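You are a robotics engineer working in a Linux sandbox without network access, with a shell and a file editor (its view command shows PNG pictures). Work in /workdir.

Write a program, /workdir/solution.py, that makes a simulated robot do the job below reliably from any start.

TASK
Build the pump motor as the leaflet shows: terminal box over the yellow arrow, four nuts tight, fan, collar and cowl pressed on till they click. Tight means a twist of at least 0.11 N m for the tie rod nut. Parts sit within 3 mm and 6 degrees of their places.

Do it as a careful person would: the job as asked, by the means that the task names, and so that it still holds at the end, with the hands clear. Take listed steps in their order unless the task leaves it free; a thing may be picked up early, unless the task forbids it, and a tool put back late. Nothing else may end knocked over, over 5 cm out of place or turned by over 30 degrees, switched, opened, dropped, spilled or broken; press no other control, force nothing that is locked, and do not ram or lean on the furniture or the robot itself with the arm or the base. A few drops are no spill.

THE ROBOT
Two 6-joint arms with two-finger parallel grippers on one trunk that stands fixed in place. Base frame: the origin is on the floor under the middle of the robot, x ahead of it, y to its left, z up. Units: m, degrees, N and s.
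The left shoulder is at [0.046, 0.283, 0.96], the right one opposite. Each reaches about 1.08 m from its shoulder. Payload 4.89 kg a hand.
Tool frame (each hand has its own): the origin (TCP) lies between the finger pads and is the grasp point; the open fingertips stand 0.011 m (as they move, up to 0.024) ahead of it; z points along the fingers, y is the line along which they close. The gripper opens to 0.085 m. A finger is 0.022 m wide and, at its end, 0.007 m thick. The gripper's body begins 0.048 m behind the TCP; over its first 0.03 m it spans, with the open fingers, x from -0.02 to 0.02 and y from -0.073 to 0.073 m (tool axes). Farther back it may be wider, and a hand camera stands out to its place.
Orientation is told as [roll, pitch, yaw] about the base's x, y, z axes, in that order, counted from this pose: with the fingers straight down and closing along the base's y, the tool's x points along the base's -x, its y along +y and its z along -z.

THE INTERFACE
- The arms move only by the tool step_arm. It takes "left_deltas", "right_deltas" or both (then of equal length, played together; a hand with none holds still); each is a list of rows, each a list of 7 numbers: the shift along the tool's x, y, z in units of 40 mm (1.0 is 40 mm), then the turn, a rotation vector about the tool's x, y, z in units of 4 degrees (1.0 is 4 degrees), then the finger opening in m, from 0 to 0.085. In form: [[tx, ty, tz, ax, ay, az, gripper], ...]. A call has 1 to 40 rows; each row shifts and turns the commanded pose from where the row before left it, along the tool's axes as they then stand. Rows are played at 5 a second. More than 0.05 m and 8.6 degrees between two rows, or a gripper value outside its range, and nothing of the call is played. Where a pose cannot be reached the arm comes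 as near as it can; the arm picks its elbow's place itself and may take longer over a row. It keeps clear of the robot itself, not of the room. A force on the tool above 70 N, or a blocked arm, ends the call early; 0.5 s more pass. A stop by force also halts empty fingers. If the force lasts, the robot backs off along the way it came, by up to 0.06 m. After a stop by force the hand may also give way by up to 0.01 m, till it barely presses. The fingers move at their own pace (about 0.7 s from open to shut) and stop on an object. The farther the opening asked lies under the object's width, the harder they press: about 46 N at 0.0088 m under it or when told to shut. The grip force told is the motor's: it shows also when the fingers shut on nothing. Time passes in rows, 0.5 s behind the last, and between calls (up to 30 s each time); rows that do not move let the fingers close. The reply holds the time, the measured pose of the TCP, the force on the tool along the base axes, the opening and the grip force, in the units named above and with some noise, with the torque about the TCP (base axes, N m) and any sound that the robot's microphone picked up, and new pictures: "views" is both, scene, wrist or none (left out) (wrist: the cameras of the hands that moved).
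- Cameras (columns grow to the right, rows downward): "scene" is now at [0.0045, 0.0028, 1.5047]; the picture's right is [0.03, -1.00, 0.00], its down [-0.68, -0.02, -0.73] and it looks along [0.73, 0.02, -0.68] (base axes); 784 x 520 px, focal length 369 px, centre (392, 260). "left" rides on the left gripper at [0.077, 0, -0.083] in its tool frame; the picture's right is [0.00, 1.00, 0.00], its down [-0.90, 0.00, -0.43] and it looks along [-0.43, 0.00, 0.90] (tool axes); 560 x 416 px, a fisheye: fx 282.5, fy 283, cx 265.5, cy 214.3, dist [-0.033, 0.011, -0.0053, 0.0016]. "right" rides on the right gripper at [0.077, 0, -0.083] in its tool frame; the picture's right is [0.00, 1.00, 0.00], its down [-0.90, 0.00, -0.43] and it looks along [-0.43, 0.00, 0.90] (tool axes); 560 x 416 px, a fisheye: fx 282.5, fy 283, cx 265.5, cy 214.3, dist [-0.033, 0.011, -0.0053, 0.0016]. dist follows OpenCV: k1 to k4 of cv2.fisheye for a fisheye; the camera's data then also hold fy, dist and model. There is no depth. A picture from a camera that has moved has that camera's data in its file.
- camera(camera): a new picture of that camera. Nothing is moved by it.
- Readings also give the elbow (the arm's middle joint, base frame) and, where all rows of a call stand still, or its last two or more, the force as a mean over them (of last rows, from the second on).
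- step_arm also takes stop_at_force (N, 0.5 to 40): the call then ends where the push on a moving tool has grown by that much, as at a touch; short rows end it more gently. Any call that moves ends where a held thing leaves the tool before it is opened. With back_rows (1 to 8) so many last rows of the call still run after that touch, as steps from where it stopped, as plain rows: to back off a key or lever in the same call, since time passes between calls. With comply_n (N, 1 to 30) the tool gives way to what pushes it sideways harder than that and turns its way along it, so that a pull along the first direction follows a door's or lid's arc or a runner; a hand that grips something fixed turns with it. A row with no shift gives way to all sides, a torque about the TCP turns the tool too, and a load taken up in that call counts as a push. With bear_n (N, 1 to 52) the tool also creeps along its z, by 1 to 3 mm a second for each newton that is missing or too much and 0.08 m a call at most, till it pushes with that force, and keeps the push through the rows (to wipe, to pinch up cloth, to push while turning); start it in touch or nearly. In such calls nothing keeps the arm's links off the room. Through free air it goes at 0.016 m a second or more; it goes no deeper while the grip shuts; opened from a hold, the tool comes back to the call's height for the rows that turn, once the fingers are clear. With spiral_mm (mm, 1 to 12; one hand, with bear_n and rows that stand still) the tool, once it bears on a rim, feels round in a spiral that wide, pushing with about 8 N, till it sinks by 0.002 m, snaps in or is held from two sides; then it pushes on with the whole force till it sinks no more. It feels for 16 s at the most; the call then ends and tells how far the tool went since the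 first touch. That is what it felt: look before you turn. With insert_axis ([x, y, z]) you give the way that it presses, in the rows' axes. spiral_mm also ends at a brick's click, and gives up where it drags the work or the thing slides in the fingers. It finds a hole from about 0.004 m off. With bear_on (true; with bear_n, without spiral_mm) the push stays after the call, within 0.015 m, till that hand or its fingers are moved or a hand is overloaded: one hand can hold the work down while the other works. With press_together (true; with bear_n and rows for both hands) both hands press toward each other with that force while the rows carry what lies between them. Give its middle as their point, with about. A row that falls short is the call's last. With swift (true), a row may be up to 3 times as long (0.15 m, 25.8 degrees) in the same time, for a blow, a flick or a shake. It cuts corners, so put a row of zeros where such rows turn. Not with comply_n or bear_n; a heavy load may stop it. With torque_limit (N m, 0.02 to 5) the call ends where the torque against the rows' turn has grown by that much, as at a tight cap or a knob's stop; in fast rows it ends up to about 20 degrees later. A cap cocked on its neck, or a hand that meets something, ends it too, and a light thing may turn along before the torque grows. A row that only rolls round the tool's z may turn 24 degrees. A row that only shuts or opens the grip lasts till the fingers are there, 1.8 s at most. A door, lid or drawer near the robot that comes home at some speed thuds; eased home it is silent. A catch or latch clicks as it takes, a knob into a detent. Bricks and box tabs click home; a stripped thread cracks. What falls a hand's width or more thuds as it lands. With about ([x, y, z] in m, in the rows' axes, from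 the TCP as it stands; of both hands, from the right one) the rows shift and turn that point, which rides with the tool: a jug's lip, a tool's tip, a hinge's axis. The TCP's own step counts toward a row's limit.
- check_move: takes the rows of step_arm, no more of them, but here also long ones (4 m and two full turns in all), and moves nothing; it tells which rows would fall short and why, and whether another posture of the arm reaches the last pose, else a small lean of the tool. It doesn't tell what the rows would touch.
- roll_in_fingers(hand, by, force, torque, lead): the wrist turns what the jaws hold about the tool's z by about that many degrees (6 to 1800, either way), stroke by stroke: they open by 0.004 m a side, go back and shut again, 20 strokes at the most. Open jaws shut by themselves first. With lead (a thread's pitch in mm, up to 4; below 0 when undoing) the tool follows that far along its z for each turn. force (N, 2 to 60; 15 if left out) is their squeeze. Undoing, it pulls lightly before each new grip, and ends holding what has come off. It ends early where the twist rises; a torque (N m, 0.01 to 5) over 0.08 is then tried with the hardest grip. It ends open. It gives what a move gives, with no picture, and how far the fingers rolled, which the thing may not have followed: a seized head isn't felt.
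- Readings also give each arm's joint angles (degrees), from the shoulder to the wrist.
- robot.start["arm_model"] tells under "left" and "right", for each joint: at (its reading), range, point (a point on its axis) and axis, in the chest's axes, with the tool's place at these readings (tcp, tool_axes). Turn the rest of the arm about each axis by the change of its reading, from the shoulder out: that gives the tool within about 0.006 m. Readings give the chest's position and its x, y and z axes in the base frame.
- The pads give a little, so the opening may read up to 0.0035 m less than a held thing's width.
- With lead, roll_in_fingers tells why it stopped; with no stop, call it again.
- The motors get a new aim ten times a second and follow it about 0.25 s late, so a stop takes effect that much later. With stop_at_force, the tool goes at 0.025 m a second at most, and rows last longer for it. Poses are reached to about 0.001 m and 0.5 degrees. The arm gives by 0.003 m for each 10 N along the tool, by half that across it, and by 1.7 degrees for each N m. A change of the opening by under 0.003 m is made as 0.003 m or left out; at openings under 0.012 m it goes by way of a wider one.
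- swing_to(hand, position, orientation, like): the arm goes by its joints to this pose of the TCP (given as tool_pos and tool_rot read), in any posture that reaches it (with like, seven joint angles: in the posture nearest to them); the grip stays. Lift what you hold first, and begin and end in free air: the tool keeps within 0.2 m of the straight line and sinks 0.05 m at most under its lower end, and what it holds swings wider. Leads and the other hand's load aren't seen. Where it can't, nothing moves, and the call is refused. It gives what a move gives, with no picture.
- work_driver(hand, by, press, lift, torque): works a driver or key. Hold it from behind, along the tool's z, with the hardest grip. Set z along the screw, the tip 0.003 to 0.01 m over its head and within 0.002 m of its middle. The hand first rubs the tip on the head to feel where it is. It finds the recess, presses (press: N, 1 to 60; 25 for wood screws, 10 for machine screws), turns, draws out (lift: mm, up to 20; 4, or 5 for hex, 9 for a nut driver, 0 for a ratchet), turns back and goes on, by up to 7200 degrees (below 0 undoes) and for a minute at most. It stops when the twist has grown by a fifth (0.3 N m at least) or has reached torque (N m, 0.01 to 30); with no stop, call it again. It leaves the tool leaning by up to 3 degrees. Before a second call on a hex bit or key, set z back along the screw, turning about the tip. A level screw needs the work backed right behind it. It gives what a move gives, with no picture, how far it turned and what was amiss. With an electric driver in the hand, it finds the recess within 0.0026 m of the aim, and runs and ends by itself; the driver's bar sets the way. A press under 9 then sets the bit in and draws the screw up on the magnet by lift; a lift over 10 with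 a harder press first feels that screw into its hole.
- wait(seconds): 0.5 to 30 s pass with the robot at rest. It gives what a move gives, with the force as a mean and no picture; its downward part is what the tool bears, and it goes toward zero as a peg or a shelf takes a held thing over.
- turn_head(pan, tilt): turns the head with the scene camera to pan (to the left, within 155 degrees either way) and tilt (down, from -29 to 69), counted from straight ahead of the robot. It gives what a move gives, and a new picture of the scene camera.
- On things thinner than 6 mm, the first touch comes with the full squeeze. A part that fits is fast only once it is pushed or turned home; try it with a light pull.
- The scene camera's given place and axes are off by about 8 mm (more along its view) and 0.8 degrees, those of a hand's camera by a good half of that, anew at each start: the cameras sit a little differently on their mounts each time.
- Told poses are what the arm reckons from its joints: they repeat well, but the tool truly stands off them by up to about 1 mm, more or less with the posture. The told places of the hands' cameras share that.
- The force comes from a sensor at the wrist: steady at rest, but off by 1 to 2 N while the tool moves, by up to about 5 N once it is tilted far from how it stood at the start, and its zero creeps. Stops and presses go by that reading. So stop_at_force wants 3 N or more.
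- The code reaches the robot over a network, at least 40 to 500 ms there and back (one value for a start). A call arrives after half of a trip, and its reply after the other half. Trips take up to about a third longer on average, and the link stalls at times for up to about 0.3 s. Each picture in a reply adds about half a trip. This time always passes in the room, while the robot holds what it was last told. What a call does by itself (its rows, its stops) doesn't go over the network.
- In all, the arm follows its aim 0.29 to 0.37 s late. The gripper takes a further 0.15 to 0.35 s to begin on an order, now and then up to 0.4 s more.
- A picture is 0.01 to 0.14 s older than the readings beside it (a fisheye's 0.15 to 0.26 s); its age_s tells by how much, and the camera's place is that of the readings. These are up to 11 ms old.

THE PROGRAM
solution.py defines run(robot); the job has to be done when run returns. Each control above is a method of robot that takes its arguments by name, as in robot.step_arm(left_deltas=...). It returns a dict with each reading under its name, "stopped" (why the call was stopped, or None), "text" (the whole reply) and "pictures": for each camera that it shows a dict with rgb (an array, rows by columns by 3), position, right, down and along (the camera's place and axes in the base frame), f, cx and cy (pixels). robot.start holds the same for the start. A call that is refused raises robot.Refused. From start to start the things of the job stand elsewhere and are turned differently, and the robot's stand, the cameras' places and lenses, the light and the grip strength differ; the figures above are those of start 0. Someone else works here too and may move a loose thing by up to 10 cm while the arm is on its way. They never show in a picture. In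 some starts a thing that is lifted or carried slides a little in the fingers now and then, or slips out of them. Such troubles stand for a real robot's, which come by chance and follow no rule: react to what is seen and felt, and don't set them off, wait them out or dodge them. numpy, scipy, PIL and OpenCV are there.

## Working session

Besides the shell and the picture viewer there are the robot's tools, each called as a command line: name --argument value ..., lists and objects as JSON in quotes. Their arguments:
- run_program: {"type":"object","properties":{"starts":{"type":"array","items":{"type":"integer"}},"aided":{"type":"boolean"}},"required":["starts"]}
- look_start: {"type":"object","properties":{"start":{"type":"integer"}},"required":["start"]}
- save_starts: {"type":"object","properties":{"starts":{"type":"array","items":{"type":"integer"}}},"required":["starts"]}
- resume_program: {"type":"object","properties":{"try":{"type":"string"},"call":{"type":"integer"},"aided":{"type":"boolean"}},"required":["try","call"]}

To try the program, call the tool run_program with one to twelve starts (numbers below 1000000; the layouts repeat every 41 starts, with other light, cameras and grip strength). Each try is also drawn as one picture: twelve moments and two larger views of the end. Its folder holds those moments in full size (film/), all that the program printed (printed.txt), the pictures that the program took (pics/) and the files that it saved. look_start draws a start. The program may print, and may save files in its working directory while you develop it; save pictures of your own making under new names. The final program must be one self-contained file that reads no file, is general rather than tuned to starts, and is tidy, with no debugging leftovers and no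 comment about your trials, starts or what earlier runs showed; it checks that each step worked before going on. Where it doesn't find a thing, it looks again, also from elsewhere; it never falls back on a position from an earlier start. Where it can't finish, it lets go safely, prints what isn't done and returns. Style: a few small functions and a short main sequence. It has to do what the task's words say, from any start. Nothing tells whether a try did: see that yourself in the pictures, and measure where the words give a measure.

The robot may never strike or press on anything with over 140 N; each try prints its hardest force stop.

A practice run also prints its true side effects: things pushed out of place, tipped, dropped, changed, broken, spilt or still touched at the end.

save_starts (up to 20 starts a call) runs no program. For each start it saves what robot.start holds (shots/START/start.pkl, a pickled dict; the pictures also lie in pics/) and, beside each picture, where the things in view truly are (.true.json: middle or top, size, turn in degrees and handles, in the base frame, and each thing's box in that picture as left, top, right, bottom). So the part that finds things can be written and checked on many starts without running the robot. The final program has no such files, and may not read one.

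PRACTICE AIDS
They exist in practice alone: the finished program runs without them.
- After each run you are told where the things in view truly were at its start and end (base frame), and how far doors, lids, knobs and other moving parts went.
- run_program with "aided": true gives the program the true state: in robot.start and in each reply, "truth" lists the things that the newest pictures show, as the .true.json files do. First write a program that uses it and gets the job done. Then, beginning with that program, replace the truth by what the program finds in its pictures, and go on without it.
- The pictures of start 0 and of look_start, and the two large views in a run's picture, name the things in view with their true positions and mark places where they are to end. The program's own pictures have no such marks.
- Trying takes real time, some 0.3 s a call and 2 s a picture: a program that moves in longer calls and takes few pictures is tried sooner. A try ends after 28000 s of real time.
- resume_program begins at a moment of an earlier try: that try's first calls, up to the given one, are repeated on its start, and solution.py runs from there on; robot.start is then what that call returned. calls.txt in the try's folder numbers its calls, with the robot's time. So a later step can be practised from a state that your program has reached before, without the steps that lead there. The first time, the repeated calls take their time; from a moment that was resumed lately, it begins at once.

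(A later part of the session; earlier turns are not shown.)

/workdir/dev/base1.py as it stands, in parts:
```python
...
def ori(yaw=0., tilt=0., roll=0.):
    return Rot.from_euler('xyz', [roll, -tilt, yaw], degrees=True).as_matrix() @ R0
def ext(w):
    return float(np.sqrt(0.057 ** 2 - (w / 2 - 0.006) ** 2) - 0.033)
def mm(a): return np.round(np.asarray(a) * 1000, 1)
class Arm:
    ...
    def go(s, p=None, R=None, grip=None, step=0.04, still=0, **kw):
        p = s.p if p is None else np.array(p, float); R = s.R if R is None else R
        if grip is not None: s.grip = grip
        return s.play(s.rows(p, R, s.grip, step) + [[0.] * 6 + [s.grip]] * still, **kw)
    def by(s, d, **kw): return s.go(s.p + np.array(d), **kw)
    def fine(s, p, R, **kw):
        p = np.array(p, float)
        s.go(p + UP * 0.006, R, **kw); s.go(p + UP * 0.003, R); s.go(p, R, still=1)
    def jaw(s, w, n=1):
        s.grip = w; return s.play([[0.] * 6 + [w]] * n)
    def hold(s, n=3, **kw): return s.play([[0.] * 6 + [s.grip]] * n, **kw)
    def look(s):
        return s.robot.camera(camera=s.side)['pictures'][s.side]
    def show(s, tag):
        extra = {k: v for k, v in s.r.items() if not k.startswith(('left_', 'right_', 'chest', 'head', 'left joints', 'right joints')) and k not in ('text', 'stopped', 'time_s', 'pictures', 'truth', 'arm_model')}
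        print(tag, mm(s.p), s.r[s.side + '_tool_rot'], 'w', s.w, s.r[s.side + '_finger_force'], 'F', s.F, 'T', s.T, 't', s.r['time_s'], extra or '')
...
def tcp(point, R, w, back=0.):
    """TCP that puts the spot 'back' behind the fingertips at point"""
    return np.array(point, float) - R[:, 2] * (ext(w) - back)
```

```bash
cd /workdir; cat dev/base1.py > solution.py; cat >> solution.py <<'EOF'
def run(robot):
    L, A = Arm(robot, 'left'), Arm(robot, 'right')
    def tr():
        return [t for t in robot.camera(camera='right')['truth'] if 'stator' in t['name']][0]
    def frame():
        t = tr(); yaw = t['yaw'] + 90
        u = np.array([np.cos(np.radians(yaw)), np.sin(np.radians(yaw)), 0])
        return np.array([*t['centre'][:2], 0]) + u * 0.0115, u, np.cross(UP, u), yaw
    A.go([0.80, -0.2, 0.92], ori(-19, 0), grip=0.054)
    S, u, v, yaw = frame(); G = ori(yaw, 0)
    for w in (0.056, 0.040):
        A.go(tcp(S + UP * 0.83, G, w), G, grip=w, still=2); A.fine(tcp(S + UP * 0.82, G, w), G)
        A.by([0, 0, -0.025], step=0.002, stop_at_force=5); print('probe', w, 'tip z', A.p[2] - ext(A.w)); A.look()
    # fins: closed fingers beside the wall
    A.by([0, 0, 0.03]); A.go(tcp(S - v * 0.0555 + UP * 0.83, G, 0.0), G, grip=0.0, still=3); A.fine(tcp(S - v * 0.0555 + UP * 0.82, G, 0), G)
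    A.by([0, 0, -0.025], step=0.002, stop_at_force=5); print('probe fins tip z', A.p[2] - ext(A.w)); A.by([0, 0, 0.04])
    # spread
    w = 0.056
    A.go(tcp(S + UP * 0.83, G, w), G, grip=w, still=2); A.fine(tcp(S + UP * 0.82, G, w), G)
    A.by([0, 0, -0.025], step=0.002, stop_at_force=5); A.by([0, 0, 0.0005])
    A.jaw(0.085); A.hold(); A.show('spread'); A.look()
    A.by([0, 0, 0.02], step=0.002, still=3); A.show('   lift'); print('    ', tr())
    A.by([0, 0, -0.02], step=0.002, stop_at_force=10); A.jaw(0.05); A.by([0, 0, 0.04])
    # deep wall grip
    S, u, v, yaw = frame(); G = ori(yaw, 0)
    p = tcp(S - v * 0.038 + UP * 0.78, G, 0.03)
    A.go(p + UP * 0.05, G, grip=0.04, still=2); A.go(p, G, step=0.004, stop_at_force=8); A.jaw(0.0); A.hold(); A.show('wall'); A.look()
    A.by([0, 0, 0.025], step=0.002, still=3); A.show('   lift'); print('    ', tr())
    A.by([0, 0, -0.025], step=0.002); A.jaw(0.04); A.by([0, 0, 0.06])
EOF
```

```text
(no output)
```

resume_program --try "009_start0" --call 92 --aided true

```text
start 0: the program ran to its end; ended at 208 s after 46 calls; force stops 0; side effects: none; picture: runs/012_start0/film.png
truly, at the start (base frame, m): wave washer middle [0.73, 0.37, 0.755], turned -90.0 degrees; orange-sealed bearing middle [0.672, 0.224, 0.745], turned -96.0 degrees; orange-sealed bearing middle [0.671, 0.288, 0.745], turned -119.0 degrees; motor rotor middle [0.87, 0.24, 0.825], turned -90.0 degrees; upright stator housing middle [0.864, -0.203, 0.778], turned -109.0 degrees; rear end shield middle [0.828, 0.364, 0.749], turned -100.0 degrees; cooling fan middle [0.889, -0.355, 0.751], turned -91.0 degrees; fan collar middle [0.672, -0.32, 0.744], turned -84.0 degrees; fan cowl middle [1.017, -0.279, 0.765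], turned -93.0 degrees; nut driver middle [0.664, -0.013, 0.755], turned -94.0 degrees
truly, at the end (base frame, m): orange-sealed bearing middle [0.672, 0.224, 0.745], turned -96.0 degrees; orange-sealed bearing middle [0.85, 0.04, 0.789], turned -119.0 degrees; motor rotor middle [0.85, 0.039, 0.838], turned -90.0 degrees; upright stator housing middle [0.865, -0.203, 0.778], turned -109.0 degrees; rear end shield middle [0.828, 0.364, 0.749], turned -100.0 degrees; tie rod nut middle [0.719, -0.113, 0.745], turned -115.0 degrees; tie rod nut middle [0.722, -0.154, 0.745], turned -70.0 degrees; tie rod nut middle [0.725, -0.206, 0.745], turned -28.0 degrees; tie rod nut middle [0.701, -0.243, 0.745], turned -85.0 degrees; cooling fan middle [0.889, -0.355, 0.751], turned -91.0 degrees; fan collar middle [0.672, -0.32, 0.744], turned -84.0 degrees; fan cowl middle [1.017, -0.279, 0.765], turned -93.0 degrees; nut driver middle [0.664, -0.013, 0.755], turned -94.0 degrees; leaflet middle [1.192, -0.244, 0.873], turned -86.0 degrees
  STOP stopped in row 9 (right hand): the force on the tool changed by as much as was asked; the commanded pose now lies on the row's line, as far along as t
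probe 0.056 tip z 0.8091526576393514
  STOP stopped in row 10 (right hand): the force on the tool changed by as much as was asked; the commanded pose now lies on the row's line, as far along as 
probe 0.04 tip z 0.8072460408658348
  STOP stopped in row 9 (right hand): the force on the tool changed by as much as was asked; the commanded pose now lies on the row's line, as far along as t
probe fins tip z 0.8097166691169265
  STOP stopped in row 9 (right hand): the force on the tool changed by as much as was asked; the commanded pose now lies on the row's line, as far along as t
spread [ 875.5 -206.9  829. ] [-0.3, -0.2, -19.0] w 0.0851 0.1 F [-0.74 -0.88  0.51] T [ 0.1  -0.04 -0.01] t 175.6 
   lift [ 875.6 -206.9  848.4] [-0.3, -0.2, -19.0] w 0.0851 0.0 F [ 0.15 -0.78 -0.2 ] T [ 0.15  0.03 -0.01] t 179.8 
     {'name': 'upright stator housing', 'centre': [0.864, -0.203, 0.778], 'size': [0.104, 0.128, 0.076], 'yaw': -109.0, 'tilt': 0, 'foot_top_z': [0.74, 0.816]}
wall [ 862.4 -242.9  804.1] [-0.1, 0.2, -19.1] w 0.0277 45.0 F [-0.42 -0.06  0.46] T [ 0.12 -0.11 -0.03] t 195.5 
   lift [ 863.2 -243.   828.3] [-0.3, 0.0, -19.0] w 0.0277 45.7 F [  0.02  -0.41 -12.89] T [-0.42  0.08  0.  ] t 200.1 
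     {'name': 'upright stator housing', 'centre': [0.865, -0.204, 0.801], 'size': [0.104, 0.128, 0.076], 'yaw': -109.0, 'tilt': 1, 'foot_top_z': [0.762, 0.841]}
```

```bash
cd /workdir; cat dev/base1.py > solution.py; cat >> solution.py <<'EOF'
def run(robot):
    L, A = Arm(robot, 'left'), Arm(robot, 'right')
    def tr():
        return [t for t in robot.camera(camera='right')['truth'] if 'stator' in t['name']][0]
    A.go([0.72, -0.15, 0.95], ori(-19, 20), grip=0.07)
    for tilt, zc in [(15, 0.751), (22, 0.749), (22, 0.754), (30, 0.749), (30, 0.756), (40, 0.754)]:
        t = tr(); yaw = t['yaw'] + 90
        u = np.array([np.cos(np.radians(yaw)), np.sin(np.radians(yaw)), 0])
        S = np.array([*t['centre'][:2], 0]) + u * 0.0115
        G = ori(yaw, tilt)
        p = tcp(S - u * 0.043 + UP * (zc + 0.005) + G[:, 0] * 0.011, G, 0.05)
        A.go(p + UP * 0.07 - u * 0.02, G, grip=0.066); A.go(p - u * 0.01, G, step=0.01, stop_at_force=8); A.jaw(0.054)
        A.go(p + u * 0.008, G, step=0.002, stop_at_force=3.5); print('wall at', mm((A.p - p) @ u - 0.043))
        A.by(-u * 0.001)
        A.jaw(0.02); A.hold(); A.show('gripped %s' % ((tilt, zc),)); w = 0.0501; p = A.p.copy()
        A.by([0, 0, 0.04], step=0.003, still=3); A.show('   lift'); print('    tilt', tr()['tilt'])
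        A.by([0, 0, 0.05]); A.by([0, 0, -0.05]); A.hold(); print('    shaken: tilt', tr()['tilt'])
        for under in (0.008, 0.0072, 0.0065, 0.0055, 0.004):
            A.jaw(0.02); A.jaw(w - under, 6); t = tr()
            print('      ', under, A.r['right_finger_force'], A.F, 'tilt', t['tilt'])
            if t['tilt'] > 9: break
        A.jaw(0.02); A.go(p, G, step=0.003); A.jaw(0.066); A.go(p + UP * 0.07 - u * 0.02, G, step=0.015)
EOF
```

```text
(no output)
```

resume_program --try "009_start0" --call 92 --aided true

```text
start 0: the program ran to its end; ended at 391 s after 151 calls; force stops 2, the hardest at 87 N; side effects: mo stator is still touched; picture: runs/013_start0/film.png
truly, at the start (base frame, m): wave washer middle [0.73, 0.37, 0.755], turned -90.0 degrees; orange-sealed bearing middle [0.672, 0.224, 0.745], turned -96.0 degrees; orange-sealed bearing middle [0.671, 0.288, 0.745], turned -119.0 degrees; motor rotor middle [0.87, 0.24, 0.825], turned -90.0 degrees; upright stator housing middle [0.864, -0.203, 0.778], turned -109.0 degrees; rear end shield middle [0.828, 0.364, 0.749], turned -100.0 degrees; cooling fan middle [0.889, -0.355, 0.751], turned -91.0 degrees; fan collar middle [0.672, -0.32, 0.744], turned -84.0 degrees; fan cowl middle [1.017, -0.279, 0.765], turned -93.0 degrees; nut driver middle [0.664, -0.013, 0.755], turned -94.0 degrees
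truly, at the end (base frame, m): orange-sealed bearing middle [0.672, 0.224, 0.745], turned -96.0 degrees; orange-sealed bearing middle [0.85, 0.04, 0.789], turned -119.0 degrees; motor rotor middle [0.85, 0.039, 0.838], turned -90.0 degrees; upright stator housing middle [0.753, -0.133, 0.795], turned -131.0 degrees; rear end shield middle [0.828, 0.364, 0.749], turned -100.0 degrees; tie rod nut middle [0.719, -0.113, 0.745], turned -115.0 degrees; tie rod nut middle [0.722, -0.154, 0.745], turned -70.0 degrees; tie rod nut middle [0.725, -0.206, 0.745], turned -28.0 degrees; tie rod nut middle [0.701, -0.243, 0.745], turned -85.0 degrees; cooling fan middle [0.889, -0.355, 0.751], turned -91.0 degrees; fan collar middle [0.672, -0.32, 0.744], turned -84.0 degrees; fan cowl middle [1.017, -0.279, 0.765], turned -93.0 degrees; nut driver middle [0.664, -0.013, 0.755], turned -94.0 degrees
8.1 [ -1.12  -0.05 -12.44] tilt 3
       0.0065 27.0 [ 0.22 -1.41 -7.05] tilt 20
  STOP stopped in row 3 (right hand): the force on the tool changed by as much as was asked; the commanded pose now lies on the row's line, as far along as t
wall at -52.4
gripped (30, 0.749) [ 794.  -177.4  767.2] [-0.1, -29.9, -19.6] w 0.0501 45.6 F [-3.58  0.88  1.72] T [-0.48 -0.19  0.3 ] t 278.1 
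   lift [ 794.1 -177.4  807.4] [-0.2, -29.9, -19.8] w 0.0501 45.7 F [-1.   -0.28 -7.24] T [ 0.07 -0.08  0.03] t 282.5 
    tilt 23
    shaken: tilt 56
       0.008 45.3 [ 0.58 -0.31 -5.88] tilt 57
  STOP stopped in row 8 (right hand): the force on the tool passed its limit at 74 N (the readings are from after the stop); the commanded pose is now the me
  STOP stopped in row 4 (right hand): the force on the tool changed by as much as was asked; the commanded pose now lies on the row's line, as far along as t
  STOP stopped in row 3 (right hand): the force on the tool changed by as much as was asked; the commanded pose now lies on the row's line, as far along as t
wall at -60.5
gripped (30, 0.756) [ 739.6 -144.9  833.9] [0.2, -30.2, -27.3] w 0.0204 0.4 F [-4.81 -0.53  9.35] T [ 0.04 -0.09  0.04] t 311.2 {'stops so far': '1, the hardest at 74 N'}
   lift [ 740.1 -144.7  869.6] [0.0, -30.1, -27.2] w 0.0204 0.1 F [-1.61 -0.8  -0.28] T [ 0.05 -0.22  0.08] t 315.6 {'stops so far': '1, the hardest at 74 N'}
    tilt 0
    shaken: tilt 0
       0.008 0.1 [-1.34  0.07  0.18] tilt 0
       0.0072 0.0 [-1.3   0.06  0.21] tilt 0
       0.0065 0.0 [-1.29  0.06  0.19] tilt 0
       0.0055 0.0 [-1.26  0.01  0.12] tilt 0
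       0.004 0.1 [-1.25 -0.01  0.19] tilt 0
  STOP stopped in row 6 (right hand): the force on the tool changed by as much as was asked; the commanded pose now lies on the row's line, as far along as t
wall at -45.1
gripped (40, 0.754) [ 746.7 -134.9  768.6] [0.0, -40.3, -32.7] w 0.0501 46.0 F [-4.81  1.88  0.75] T [-0.08 -0.14  0.01] t 368.4 {'stops so far': '1, the hardest at 74 N'}
   lift [ 746.5 -135.4  808. ] [0.0, -39.6, -32.8] w 0.0501 45.6 F [-0.82 -0.77 -8.09] T [0.25 0.03 0.16] t 372.8 {'stops so far': '1, the hardest at 74 N'}
    tilt 23
    shaken: tilt 60
       0.008 45.4 [-0.07 -1.36 -7.2 ] tilt 60
  STOP stopped in row 5 (right hand): the force on the tool passed its limit at 87 N (the readings are from after the stop); the commanded pose is now the me
  STOP stopped in row 1 (right hand): the held thing left the tool; the commanded pose is now the measured one
```

```bash
cd /workdir; cat $(ls -d runs/*/ | tail -1)printed.txt | grep -v STOP | cut -c1-150 | head -24
```

```text
wall at -53.4
gripped (15, 0.751) [ 807.3 -184.1  773.8] [-0.2, -15.1, -18.8] w 0.0543 43.3 F [-4.15 -0.13  3.43] T [-0.07  0.11  0.12] t 147.7 
   lift [ 807.2 -184.2  812.4] [0.0, -15.1, -19.0] w 0.0501 38.5 F [ -0.34  -0.17 -12.97] T [ 0.28  0.72 -0.01] t 152.0 
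    tilt 4
    shaken: tilt 4
       0.008 38.0 [ -0.73  -0.51 -12.38] tilt 4
       0.0072 38.1 [ -0.71  -0.52 -12.36] tilt 4
       0.0065 27.0 [ 0.39 -0.99 -8.56] tilt 19
wall at -53.4
gripped (22, 0.749) [ 797.8 -179.9  770.6] [0.0, -21.9, -18.9] w 0.0577 41.9 F [-2.85 -0.48  3.77] T [-0.5   0.08  0.06] t 195.0 
   lift [ 798.5 -180.1  810.1] [-0.2, -21.6, -18.7] w 0.0501 39.3 F [-0.9  -0.32 -9.39] T [0.12 0.26 0.  ] t 199.4 
    tilt 16
    shaken: tilt 33
       0.008 37.6 [-0.04  0.37 -6.36] tilt 35
wall at -47.3
gripped (22, 0.754) [ 807.7 -181.1  774.7] [0.2, -21.9, -20.2] w 0.0543 43.6 F [-3.03 -0.18  1.46] T [-0.22  0.08  0.07] t 233.7 
   lift [ 808.  -181.5  814.5] [0.2, -22.0, -20.2] w 0.0501 37.9 F [ -0.49  -0.39 -12.88] T [0.29 0.56 0.01] t 238.1 
    tilt 3
    shaken: tilt 3
       0.008 37.8 [ -1.1   -0.08 -12.41] tilt 3
       0.0072 38.1 [ -1.12  -0.05 -12.44] tilt 3
       0.0065 27.0 [ 0.22 -1.41 -7.05] tilt 20
wall at -52.4
gripped (30, 0.749) [ 794.  -177.4  767.2] [-0.1, -29.9, -19.6] w 0.0501 45.6 F [-3.58  0.88  1.72] T [-0.48 -0.19  0.3 ] t 278.1 
```

```bash
cd /workdir; ls; ls dev runs; cat dev/base1.py; cat dev/cam.py
```

```text
dev
pics
runs
shots
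solution.py
start0
dev:
__pycache__
ba.py
base0.py
base1.py
cal0.pkl
cam.py
crops.py
geo.py
kin.py
mont.py

runs:
003_start5
004_start0
005_start0
006_start0
007_start0
008_start0
009_start0
010_start0
011_start0
012_start0
013_start0
import sys, pickle, time
sys.path.insert(0, '/workdir/dev')
import numpy as np, cv2
from scipy.spatial.transform import Rotation as Rot
from cam import *
R0 = np.diag([-1., 1., -1.]); UP = np.array([0, 0, 1.]); TABLE = 0.74
def ori(yaw=0., tilt=0., roll=0.):
    return Rot.from_euler('xyz', [roll, -tilt, yaw], degrees=True).as_matrix() @ R0
def ext(w):
    return float(np.sqrt(0.057 ** 2 - (w / 2 - 0.006) ** 2) - 0.033)
def mm(a): return np.round(np.asarray(a) * 1000, 1)
class Arm:
    def __init__(s, robot, side):
        s.robot, s.side = robot, side
        s.take(robot.start); s.grip = 0.085
    def take(s, r):
        s.r = r
        s.p = np.array(r[s.side + '_tool_pos'], float)
        a = r[s.side + '_tool_rot']
        s.R = ori(a[2], -a[1], a[0]); s.w = r[s.side + '_gripper_width']
        s.F = np.array(r.get(s.side + '_mean force', r[s.side + '_ft_force'])); s.T = np.array(r[s.side + '_torque'])
        return r
    def rows(s, p, R, grip, step=0.04, turn=8., p0=None, Ra=None, n=None):
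        p0 = s.p if p0 is None else p0; Ra = s.R if Ra is None else Ra
        rv = Rot.from_matrix(Ra.T @ R).as_rotvec()
        n = n or int(max(1, np.ceil(np.linalg.norm(p - p0) / step), np.ceil(np.degrees(np.linalg.norm(rv)) / turn)))
        out = []
        for i in range(n):
            Ri = Ra @ Rot.from_rotvec(rv * i / n).as_matrix()
            out.append([*(Ri.T @ (p - p0) / n / 0.04), *(np.degrees(rv) / n / 4), grip])
        return [[float(x) for x in r] for r in out]
    def play(s, rows, **kw):
        while rows:
            r = s.take(s.robot.step_arm(**{s.side + '_deltas': rows[:40]}, **kw)); rows = rows[40:]
            if r['stopped']: print('  STOP', r['stopped'][:150]); break
        return r
    def go(s, p=None, R=None, grip=None, step=0.04, still=0, **kw):
        p = s.p if p is None else np.array(p, float); R = s.R if R is None else R
        if grip is not None: s.grip = grip
        return s.play(s.rows(p, R, s.grip, step) + [[0.] * 6 + [s.grip]] * still, **kw)
    def by(s, d, **kw): return s.go(s.p + np.array(d), **kw)
    def fine(s, p, R, **kw):
        p = np.array(p, float)
        s.go(p + UP * 0.006, R, **kw); s.go(p + UP * 0.003, R); s.go(p, R, still=1)
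    def jaw(s, w, n=1):
        s.grip = w; return s.play([[0.] * 6 + [w]] * n)
    def hold(s, n=3, **kw): return s.play([[0.] * 6 + [s.grip]] * n, **kw)
    def look(s):
        return s.robot.camera(camera=s.side)['pictures'][s.side]
    def show(s, tag):
        extra = {k: v for k, v in s.r.items() if not k.startswith(('left_', 'right_', 'chest', 'head', 'left joints', 'right joints')) and k not in ('text', 'stopped', 'time_s', 'pictures', 'truth', 'arm_model')}
        print(tag, mm(s.p), s.r[s.side + '_tool_rot'], 'w', s.w, s.r[s.side + '_finger_force'], 'F', s.F, 'T', s.T, 't', s.r['time_s'], extra or '')
    def truth(s, name, near):
        T = [t for c in (s.side,) for t in s.robot.camera(camera=c)['truth']['things' if 0 else slice(None)] if name in t['name']]
        return min(T, key=lambda t: np.linalg.norm(np.array(t['centre'][:2]) - near[:2]))
def tcp(point, R, w, back=0.):
    """TCP that puts the spot 'back' behind the fingertips at point"""
    return np.array(point, float) - R[:, 2] * (ext(w) - back)
import numpy as np, cv2, pickle
def project(pic, P):
    P = np.asarray(P, float)
    q = (P - pic['position']) @ np.array([pic['right'], pic['down'], pic['along']]).T
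    if 'dist' not in pic: return np.stack([pic['cx'] + pic['f'] * q[..., 0] / q[..., 2], pic['cy'] + pic['f'] * q[..., 1] / q[..., 2]], -1)
    r = np.hypot(q[..., 0], q[..., 1]) + 1e-12; t = np.arctan2(r, q[..., 2]); k = pic['dist']; t2 = t * t
    d = t * (1 + t2 * (k[0] + t2 * (k[1] + t2 * (k[2] + t2 * k[3])))) / r
    return np.stack([pic['cx'] + pic['f'] * d * q[..., 0], pic['cy'] + pic['fy'] * d * q[..., 1]], -1)
def ray(pic, uv):
    uv = np.asarray(uv, float)
    x = (uv[..., 0] - pic['cx']) / pic['f']; y = (uv[..., 1] - pic['cy']) / pic.get('fy', pic['f'])
    if 'dist' in pic:
        d = np.hypot(x, y) + 1e-12; t = d.copy(); k = pic['dist']
        for _ in range(8):
            t2 = t * t; t = d / (1 + t2 * (k[0] + t2 * (k[1] + t2 * (k[2] + t2 * k[3]))))
        q = np.stack([x / d * np.sin(t), y / d * np.sin(t), np.cos(t)], -1)
    else:
        q = np.stack([x, y, np.ones_like(x)], -1); q /= np.linalg.norm(q, axis=-1, keepdims=True)
    return q @ np.array([pic['right'], pic['down'], pic['along']])
def lookat(pic, P, half, n=500):
    """upright pinhole view centred on P, +-half metres at P"""
    P = np.array(P, float); a = P - pic['position']; a /= np.linalg.norm(a)
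    r = -np.array(pic['right']); r = r - a * (r @ a); r /= np.linalg.norm(r); d = np.cross(a, r)
    g = np.linspace(-half, half, n)
    G = P + g[None, :, None] * r + g[:, None, None] * d
    uv = project(pic, G).astype(np.float32)
    return cv2.remap(pic['rgb'], uv[..., 0], uv[..., 1], cv2.INTER_CUBIC)
def sheet(ims, cols, out):
    h = max(i.shape[0] for i in ims); w = max(i.shape[1] for i in ims); rows = (len(ims) + cols - 1) // cols
    M = np.zeros((rows * h, cols * w, 3), np.uint8)
    for k, im in enumerate(ims):
        if im.ndim == 2: im = np.dstack([im] * 3)
        M[(k // cols) * h:(k // cols) * h + im.shape[0], (k % cols) * w:(k % cols) * w + im.shape[1]] = im
    cv2.imwrite(out, M[..., ::-1])
def ortho(pic, c, z, half, n=500, grid=None):
    g = np.linspace(half, -half, n)
    G = np.stack(np.broadcast_arrays(c[0] + g[:, None], c[1] + g[None, :], z), -1)
    uv = project(pic, G).astype(np.float32)
    im = cv2.remap(pic['rgb'], uv[..., 0], uv[..., 1], cv2.INTER_CUBIC)
    if grid:
        for k in np.arange(-int(half / grid), int(half / grid) + 1):
            p = int(round((n - 1) / 2 * (1 + k * grid / half))); col = (255, 0, 0) if k == 0 else (255, 255, 0)
            im[p, ::4] = col; im[::4, p] = col
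    return im
```

```bash
cd /workdir; cat dev/ba.py; cat dev/geo.py; cat dev/kin.py; cat dev/crops.py; cat solution.py | tail -80
```

```text
import sys; sys.path.insert(0,'/workdir/dev')
from cam import *
from scipy.spatial.transform import Rotation as Rot
from scipy.optimize import least_squares
def corrected(pic, c):
    A = np.array([pic['right'], pic['down'], pic['along']]).T
    U, _, Vt = np.linalg.svd(A); A = U @ Vt
    B = A @ Rot.from_rotvec(c[3:6]).as_matrix()
    o = dict(pic, position=pic['position'] + A @ c[:3], right=B[:, 0], down=B[:, 1], along=B[:, 2])
    if len(c) > 6: o.update(f=pic['f'] * (1 + c[6]), fy=pic['fy'] * (1 + c[6]), cx=pic['cx'] + c[7] * 100, cy=pic['cy'] + c[8] * 100)
    return o
def feats(pic):
    g = cv2.cvtColor(pic['rgb'], cv2.COLOR_RGB2GRAY)
    m = np.full(g.shape, 255, np.uint8); m[260:] = 0; m[260:380, 185:350] = 255
    k, d = cv2.SIFT_create(contrastThreshold=0.01, enable_precise_upscale=True).detectAndCompute(g, m)
    return np.array([p.pt for p in k]), d
def pairs(pics):
    F = [feats(p) for p in pics]; out = []
    for i in range(len(pics)):
        for j in range(i):
            M = [a for a, b in cv2.BFMatcher().knnMatch(F[i][1], F[j][1], k=2) if a.distance < 0.7 * b.distance]
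            if len(M) < 5: continue
            u = F[i][0][[m.queryIdx for m in M]]; v = F[j][0][[m.trainIdx for m in M]]
            e, dist = epi(pics[i], pics[j], u, v)
            ok = (np.abs(e) < 12) & (dist > 0.05) & (dist < 0.8)
            if ok.sum() > 4: out.append((i, j, u[ok], v[ok]))
    return out
def epi(a, b, u, v):
    r, s = ray(a, u), ray(b, v); t = b['position'] - a['position']
    n1, n2 = np.cross(t, s), np.cross(t, r)
    e = (r * n1).sum(1) / np.sqrt((n1 ** 2).sum(1) + (n2 ** 2).sum(1)) * 282
    c = np.cross(r, s); dist = (np.cross(t, s) * c).sum(1) / ((c * c).sum(1) + 1e-12)
    return e, dist
if __name__ == '__main__':
    log = pickle.load(open('/workdir/runs/005_start0/log1.pkl', 'rb')); res = {}
    for side in ['left', 'right']:
        pics = [l['pic'] for l in log if l['side'] == side]; P = pairs(pics)
        print(side, sum(len(p[2]) for p in P), len(P))
        def f(c):
            q = [corrected(p, c) for p in pics]
            return np.concatenate([epi(q[i], q[j], u, v)[0] for i, j, u, v in P])
        for n in (9, 6):
            c = np.zeros(n)
            for sc in (3, 1, .4): r = least_squares(f, c, loss='cauchy', f_scale=sc, x_scale=0.005); c = r.x
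            print(np.round(c[:3] * 1000, 2), np.round(np.degrees(c[3:6]), 3), c[6:], np.median(np.abs(r.fun)), np.median(np.abs(f(c * 0))), np.round(np.sqrt(np.diag(np.linalg.inv(r.jac.T @ r.jac))) * 500, 2))
        res[side] = c
    pickle.dump(res, open('/workdir/dev/cal0.pkl', 'wb'))
import sys; sys.path.insert(0,'/workdir/dev')
from ba import *
from scipy import ndimage as ndi
from scipy.optimize import minimize
log = pickle.load(open('/workdir/runs/005_start0/log1.pkl', 'rb')); cal = pickle.load(open('/workdir/dev/cal0.pkl', 'rb'))
V = [corrected(l['pic'], cal[l['side']]) for l in log]
def prep(v):
    im = np.sqrt(v['rgb'].astype(np.float32))
    v['gx'] = cv2.Scharr(im, -1, 1, 0) / 32; v['gy'] = cv2.Scharr(im, -1, 0, 1) / 32
    return v
for v in V: prep(v)
def strength(v, P, T):
    uv = project(v, P); t = project(v, P + T * 1e-4) - uv; t /= np.linalg.norm(t, axis=-1, keepdims=True) + 1e-12
    sh = uv.shape[:-1]; u = uv.reshape(-1, sh[-1], 2).astype(np.float32); t = t.reshape(u.shape)
    gx = cv2.remap(v['gx'], u[..., 0], u[..., 1], cv2.INTER_LINEAR); gy = cv2.remap(v['gy'], u[..., 0], u[..., 1], cv2.INTER_LINEAR)
    n = np.linalg.norm(gx * t[..., 1:] - gy * t[..., :1], axis=-1) - np.linalg.norm(gx * t[..., :1] + gy * t[..., 1:], axis=-1)
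    return np.sqrt(np.maximum(n, 0)).reshape(sh)
A = np.linspace(0, 2 * np.pi, 90, endpoint=False); U = np.stack([np.cos(A), np.sin(A), 0 * A], -1); T = np.stack([-np.sin(A), np.cos(A), 0 * A], -1)
def score(views, c, r, z):
    P = np.array([c[0], c[1], 0]) + np.asarray(r)[..., None, None] * U + np.asarray(z)[..., None, None] * np.array([0, 0, 1.])
    return np.mean([strength(v, P, np.broadcast_to(T, P.shape)).mean(-1) for v in views], 0)
def rz(views, c, rmax, z0, z1, st=0.0003):
    r, z = np.meshgrid(np.arange(0.002, rmax, st), np.arange(z0, z1, st))
    return r, z, score(views, c, r, z)
def study(name, views, c, rmax, z0, z1, span=0.003, top=8):
    best = None
    for dx in np.arange(-span, span + 1e-6, .001):
        for dy in np.arange(-span, span + 1e-6, .001):
            r, z, S = rz(views, (c[0] + dx, c[1] + dy), rmax, z0, z1, 0.0008); i = S.argmax()
            if best is None or S.flat[i] > best[0]: best = (S.flat[i], c[0] + dx, c[1] + dy, r.flat[i], z.flat[i])
    def pol(x0): return minimize(lambda x: -score(views, x[:2] / 1000, x[2] / 1000, x[3] / 1000), np.array(x0) * 1000, method='Nelder-Mead', options=dict(initial_simplex=np.array(x0) * 1000 + np.vstack([np.zeros(4), np.eye(4) * .4])))
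    x = pol(best[1:]).x / 1000; r, z, S = rz(views, x[:2], rmax, z0, z1)
    pk = np.argwhere((S == ndi.maximum_filter(S, (11, 5)))); pk = sorted(pk, key=lambda p: -S[tuple(p)])[:top]
    print(name, np.round(x * 1000, 2))
    for p in pk:
        o = pol([x[0], x[1], r[tuple(p)], z[tuple(p)]]); print('   c %.2f %.2f r %.2f z %.2f  s %.2f' % (*o.x, -o.fun))
    return cv2.resize((S[::-1] / S.max() * 255).astype(np.uint8), None, fx=2, fy=2)
if __name__ == '__main__':
    g = lambda *i: [V[k] for k in i]
    study('jigL', g(0, 1, 2, 3), (0.85, 0.05), 0.05, 0.765, 0.80, 0.004, 10)
    study('jigR', g(24, 25), (0.85, 0.05), 0.05, 0.765, 0.80, 0.004)
    study('shield', g(7, 8), (0.828, 0.364), 0.05, 0.738, 0.762, 0.001, 10)
    study('washer', g(9, 10, 11), (0.73, 0.37), 0.02, 0.75, 0.76, 0.001, 3)
    study('stator', g(14, 15, 16, 17), (0.876, -0.207), 0.055, 0.79, 0.82, 0.002)
    study('fan', g(18, 19), (0.889, -0.355), 0.042, 0.738, 0.765, 0.001, 5)
    study('cowl', g(20, 21), (1.017, -0.279), 0.05, 0.738, 0.795, 0.001)
    study('rotor', g(4, 5, 6), (0.87, 0.24), 0.03, 0.82, 0.91, 0.001)
import numpy as np, pickle
from scipy.spatial.transform import Rotation as Rot
from scipy.optimize import least_squares
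R0 = np.diag([-1., 1., -1.])
def ori(yaw=0., pitch=0., roll=0.):
    return Rot.from_euler('xyz', [roll, pitch, yaw], degrees=True).as_matrix() @ R0
st = pickle.load(open('/workdir/shots/0/start.pkl', 'rb'))
def fk(side, q, frames=False):
    m = st['arm_model'][side]; R = np.eye(3); t = np.array(st['chest position'], float); pts = []
    for a0, a, p, ax in zip(m['at'], q, m['point'], m['axis']):
        pts.append(R @ np.array(p) + t)
        if not any(ax): continue
        Ri = Rot.from_rotvec(np.array(ax) / np.linalg.norm(ax) * np.radians(a - a0)).as_matrix()
        t = t + R @ (np.array(p) - Ri @ np.array(p)); R = R @ Ri
    if frames: return pts
    return R @ np.array(m['tcp']) + t, R @ np.array(m['tool_axes']).T
def ik(side, p, R, q0=None):
    m = st['arm_model'][side]; q0 = np.array(m['at'] if q0 is None else q0, float); idx = [0, 1, 3, 4, 5, 6]
    lo, hi = np.array(m['range'])[idx].T
    def f(x):
        q = q0.copy(); q[idx] = x; a, B = fk(side, q)
        return np.r_[(a - p) * 1000, Rot.from_matrix(B.T @ R).as_rotvec() * 300]
    r = least_squares(f, np.clip(q0[idx], lo + .01, hi - .01), bounds=(lo, hi)); q = q0.copy(); q[idx] = r.x
    return q, np.linalg.norm(r.fun)
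import sys,glob,cv2,numpy as np
# crops.py run first last [cols] [x0 y0 x1 y1 scale]
run=glob.glob('/workdir/runs/%s*'%sys.argv[1])[0]
fs=sorted(f for f in glob.glob(run+'/pics/*.png') if not f.split('/')[-1].startswith('000'))[int(sys.argv[2]):int(sys.argv[3])]
cols=int(sys.argv[4]) if len(sys.argv)>4 else 4
x0,y0,x1,y1,sc=[float(a) for a in sys.argv[5:10]] if len(sys.argv)>5 else (150,120,390,380,1.5)
ims=[]
for f in fs:
    im=cv2.imread(f)[int(y0):int(y1),int(x0):int(x1)][::-1,::-1]; im=cv2.resize(im,None,fx=sc,fy=sc,interpolation=cv2.INTER_CUBIC)
    cv2.putText(im,f.split('/')[-1][:-4],(3,14),0,0.5,(0,255,255),1); ims.append(im)
h=max(i.shape[0] for i in ims); w=max(i.shape[1] for i in ims)
M=np.zeros(((len(ims)+cols-1)//cols*h,cols*w,3),np.uint8)
for k,im in enumerate(ims): M[(k//cols)*h:(k//cols)*h+im.shape[0],(k%cols)*w:(k%cols)*w+im.shape[1]]=im
cv2.imwrite('/tmp/m.png',M); print(len(fs))
import sys, pickle, time
sys.path.insert(0, '/workdir/dev')
import numpy as np, cv2
from scipy.spatial.transform import Rotation as Rot
from cam import *
R0 = np.diag([-1., 1., -1.]); UP = np.array([0, 0, 1.]); TABLE = 0.74
def ori(yaw=0., tilt=0., roll=0.):
    return Rot.from_euler('xyz', [roll, -tilt, yaw], degrees=True).as_matrix() @ R0
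def ext(w):
    return float(np.sqrt(0.057 ** 2 - (w / 2 - 0.006) ** 2) - 0.033)
def mm(a): return np.round(np.asarray(a) * 1000, 1)
class Arm:
    def __init__(s, robot, side):
        s.robot, s.side = robot, side
        s.take(robot.start); s.grip = 0.085
    def take(s, r):
        s.r = r
        s.p = np.array(r[s.side + '_tool_pos'], float)
        a = r[s.side + '_tool_rot']
        s.R = ori(a[2], -a[1], a[0]); s.w = r[s.side + '_gripper_width']
        s.F = np.array(r.get(s.side + '_mean force', r[s.side + '_ft_force'])); s.T = np.array(r[s.side + '_torque'])
        return r
    def rows(s, p, R, grip, step=0.04, turn=8., p0=None, Ra=None, n=None):
        p0 = s.p if p0 is None else p0; Ra = s.R if Ra is None else Ra
        rv = Rot.from_matrix(Ra.T @ R).as_rotvec()
        n = n or int(max(1, np.ceil(np.linalg.norm(p - p0) / step), np.ceil(np.degrees(np.linalg.norm(rv)) / turn)))
        out = []
        for i in range(n):
            Ri = Ra @ Rot.from_rotvec(rv * i / n).as_matrix()
            out.append([*(Ri.T @ (p - p0) / n / 0.04), *(np.degrees(rv) / n / 4), grip])
        return [[float(x) for x in r] for r in out]
    def play(s, rows, **kw):
        while rows:
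            r = s.take(s.robot.step_arm(**{s.side + '_deltas': rows[:40]}, **kw)); rows = rows[40:]
            if r['stopped']: print('  STOP', r['stopped'][:150]); break
        return r
    def go(s, p=None, R=None, grip=None, step=0.04, still=0, **kw):
        p = s.p if p is None else np.array(p, float); R = s.R if R is None else R
        if grip is not None: s.grip = grip
        return s.play(s.rows(p, R, s.grip, step) + [[0.] * 6 + [s.grip]] * still, **kw)
    def by(s, d, **kw): return s.go(s.p + np.array(d), **kw)
    def fine(s, p, R, **kw):
        p = np.array(p, float)
        s.go(p + UP * 0.006, R, **kw); s.go(p + UP * 0.003, R); s.go(p, R, still=1)
    def jaw(s, w, n=1):
        s.grip = w; return s.play([[0.] * 6 + [w]] * n)
    def hold(s, n=3, **kw): return s.play([[0.] * 6 + [s.grip]] * n, **kw)
    def look(s):
        return s.robot.camera(camera=s.side)['pictures'][s.side]
    def show(s, tag):
        extra = {k: v for k, v in s.r.items() if not k.startswith(('left_', 'right_', 'chest', 'head', 'left joints', 'right joints')) and k not in ('text', 'stopped', 'time_s', 'pictures', 'truth', 'arm_model')}
        print(tag, mm(s.p), s.r[s.side + '_tool_rot'], 'w', s.w, s.r[s.side + '_finger_force'], 'F', s.F, 'T', s.T, 't', s.r['time_s'], extra or '')
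    def truth(s, name, near):
        T = [t for c in (s.side,) for t in s.robot.camera(camera=c)['truth']['things' if 0 else slice(None)] if name in t['name']]
        return min(T, key=lambda t: np.linalg.norm(np.array(t['centre'][:2]) - near[:2]))
def tcp(point, R, w, back=0.):
    """TCP that puts the spot 'back' behind the fingertips at point"""
    return np.array(point, float) - R[:, 2] * (ext(w) - back)
def run(robot):
    L, A = Arm(robot, 'left'), Arm(robot, 'right')
    def tr():
        return [t for t in robot.camera(camera='right')['truth'] if 'stator' in t['name']][0]
    A.go([0.72, -0.15, 0.95], ori(-19, 20), grip=0.07)
    for tilt, zc in [(15, 0.751), (22, 0.749), (22, 0.754), (30, 0.749), (30, 0.756), (40, 0.754)]:
        t = tr(); yaw = t['yaw'] + 90
        u = np.array([np.cos(np.radians(yaw)), np.sin(np.radians(yaw)), 0])
        S = np.array([*t['centre'][:2], 0]) + u * 0.0115
        G = ori(yaw, tilt)
        p = tcp(S - u * 0.043 + UP * (zc + 0.005) + G[:, 0] * 0.011, G, 0.05)
        A.go(p + UP * 0.07 - u * 0.02, G, grip=0.066); A.go(p - u * 0.01, G, step=0.01, stop_at_force=8); A.jaw(0.054)
        A.go(p + u * 0.008, G, step=0.002, stop_at_force=3.5); print('wall at', mm((A.p - p) @ u - 0.043))
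        A.by(-u * 0.001)
        A.jaw(0.02); A.hold(); A.show('gripped %s' % ((tilt, zc),)); w = 0.0501; p = A.p.copy()
        A.by([0, 0, 0.04], step=0.003, still=3); A.show('   lift'); print('    tilt', tr()['tilt'])
        A.by([0, 0, 0.05]); A.by([0, 0, -0.05]); A.hold(); print('    shaken: tilt', tr()['tilt'])
        for under in (0.008, 0.0072, 0.0065, 0.0055, 0.004):
            A.jaw(0.02); A.jaw(w - under, 6); t = tr()
            print('      ', under, A.r['right_finger_force'], A.F, 'tilt', t['tilt'])
            if t['tilt'] > 9: break
        A.jaw(0.02); A.go(p, G, step=0.003); A.jaw(0.066); A.go(p + UP * 0.07 - u * 0.02, G, step=0.015)
```

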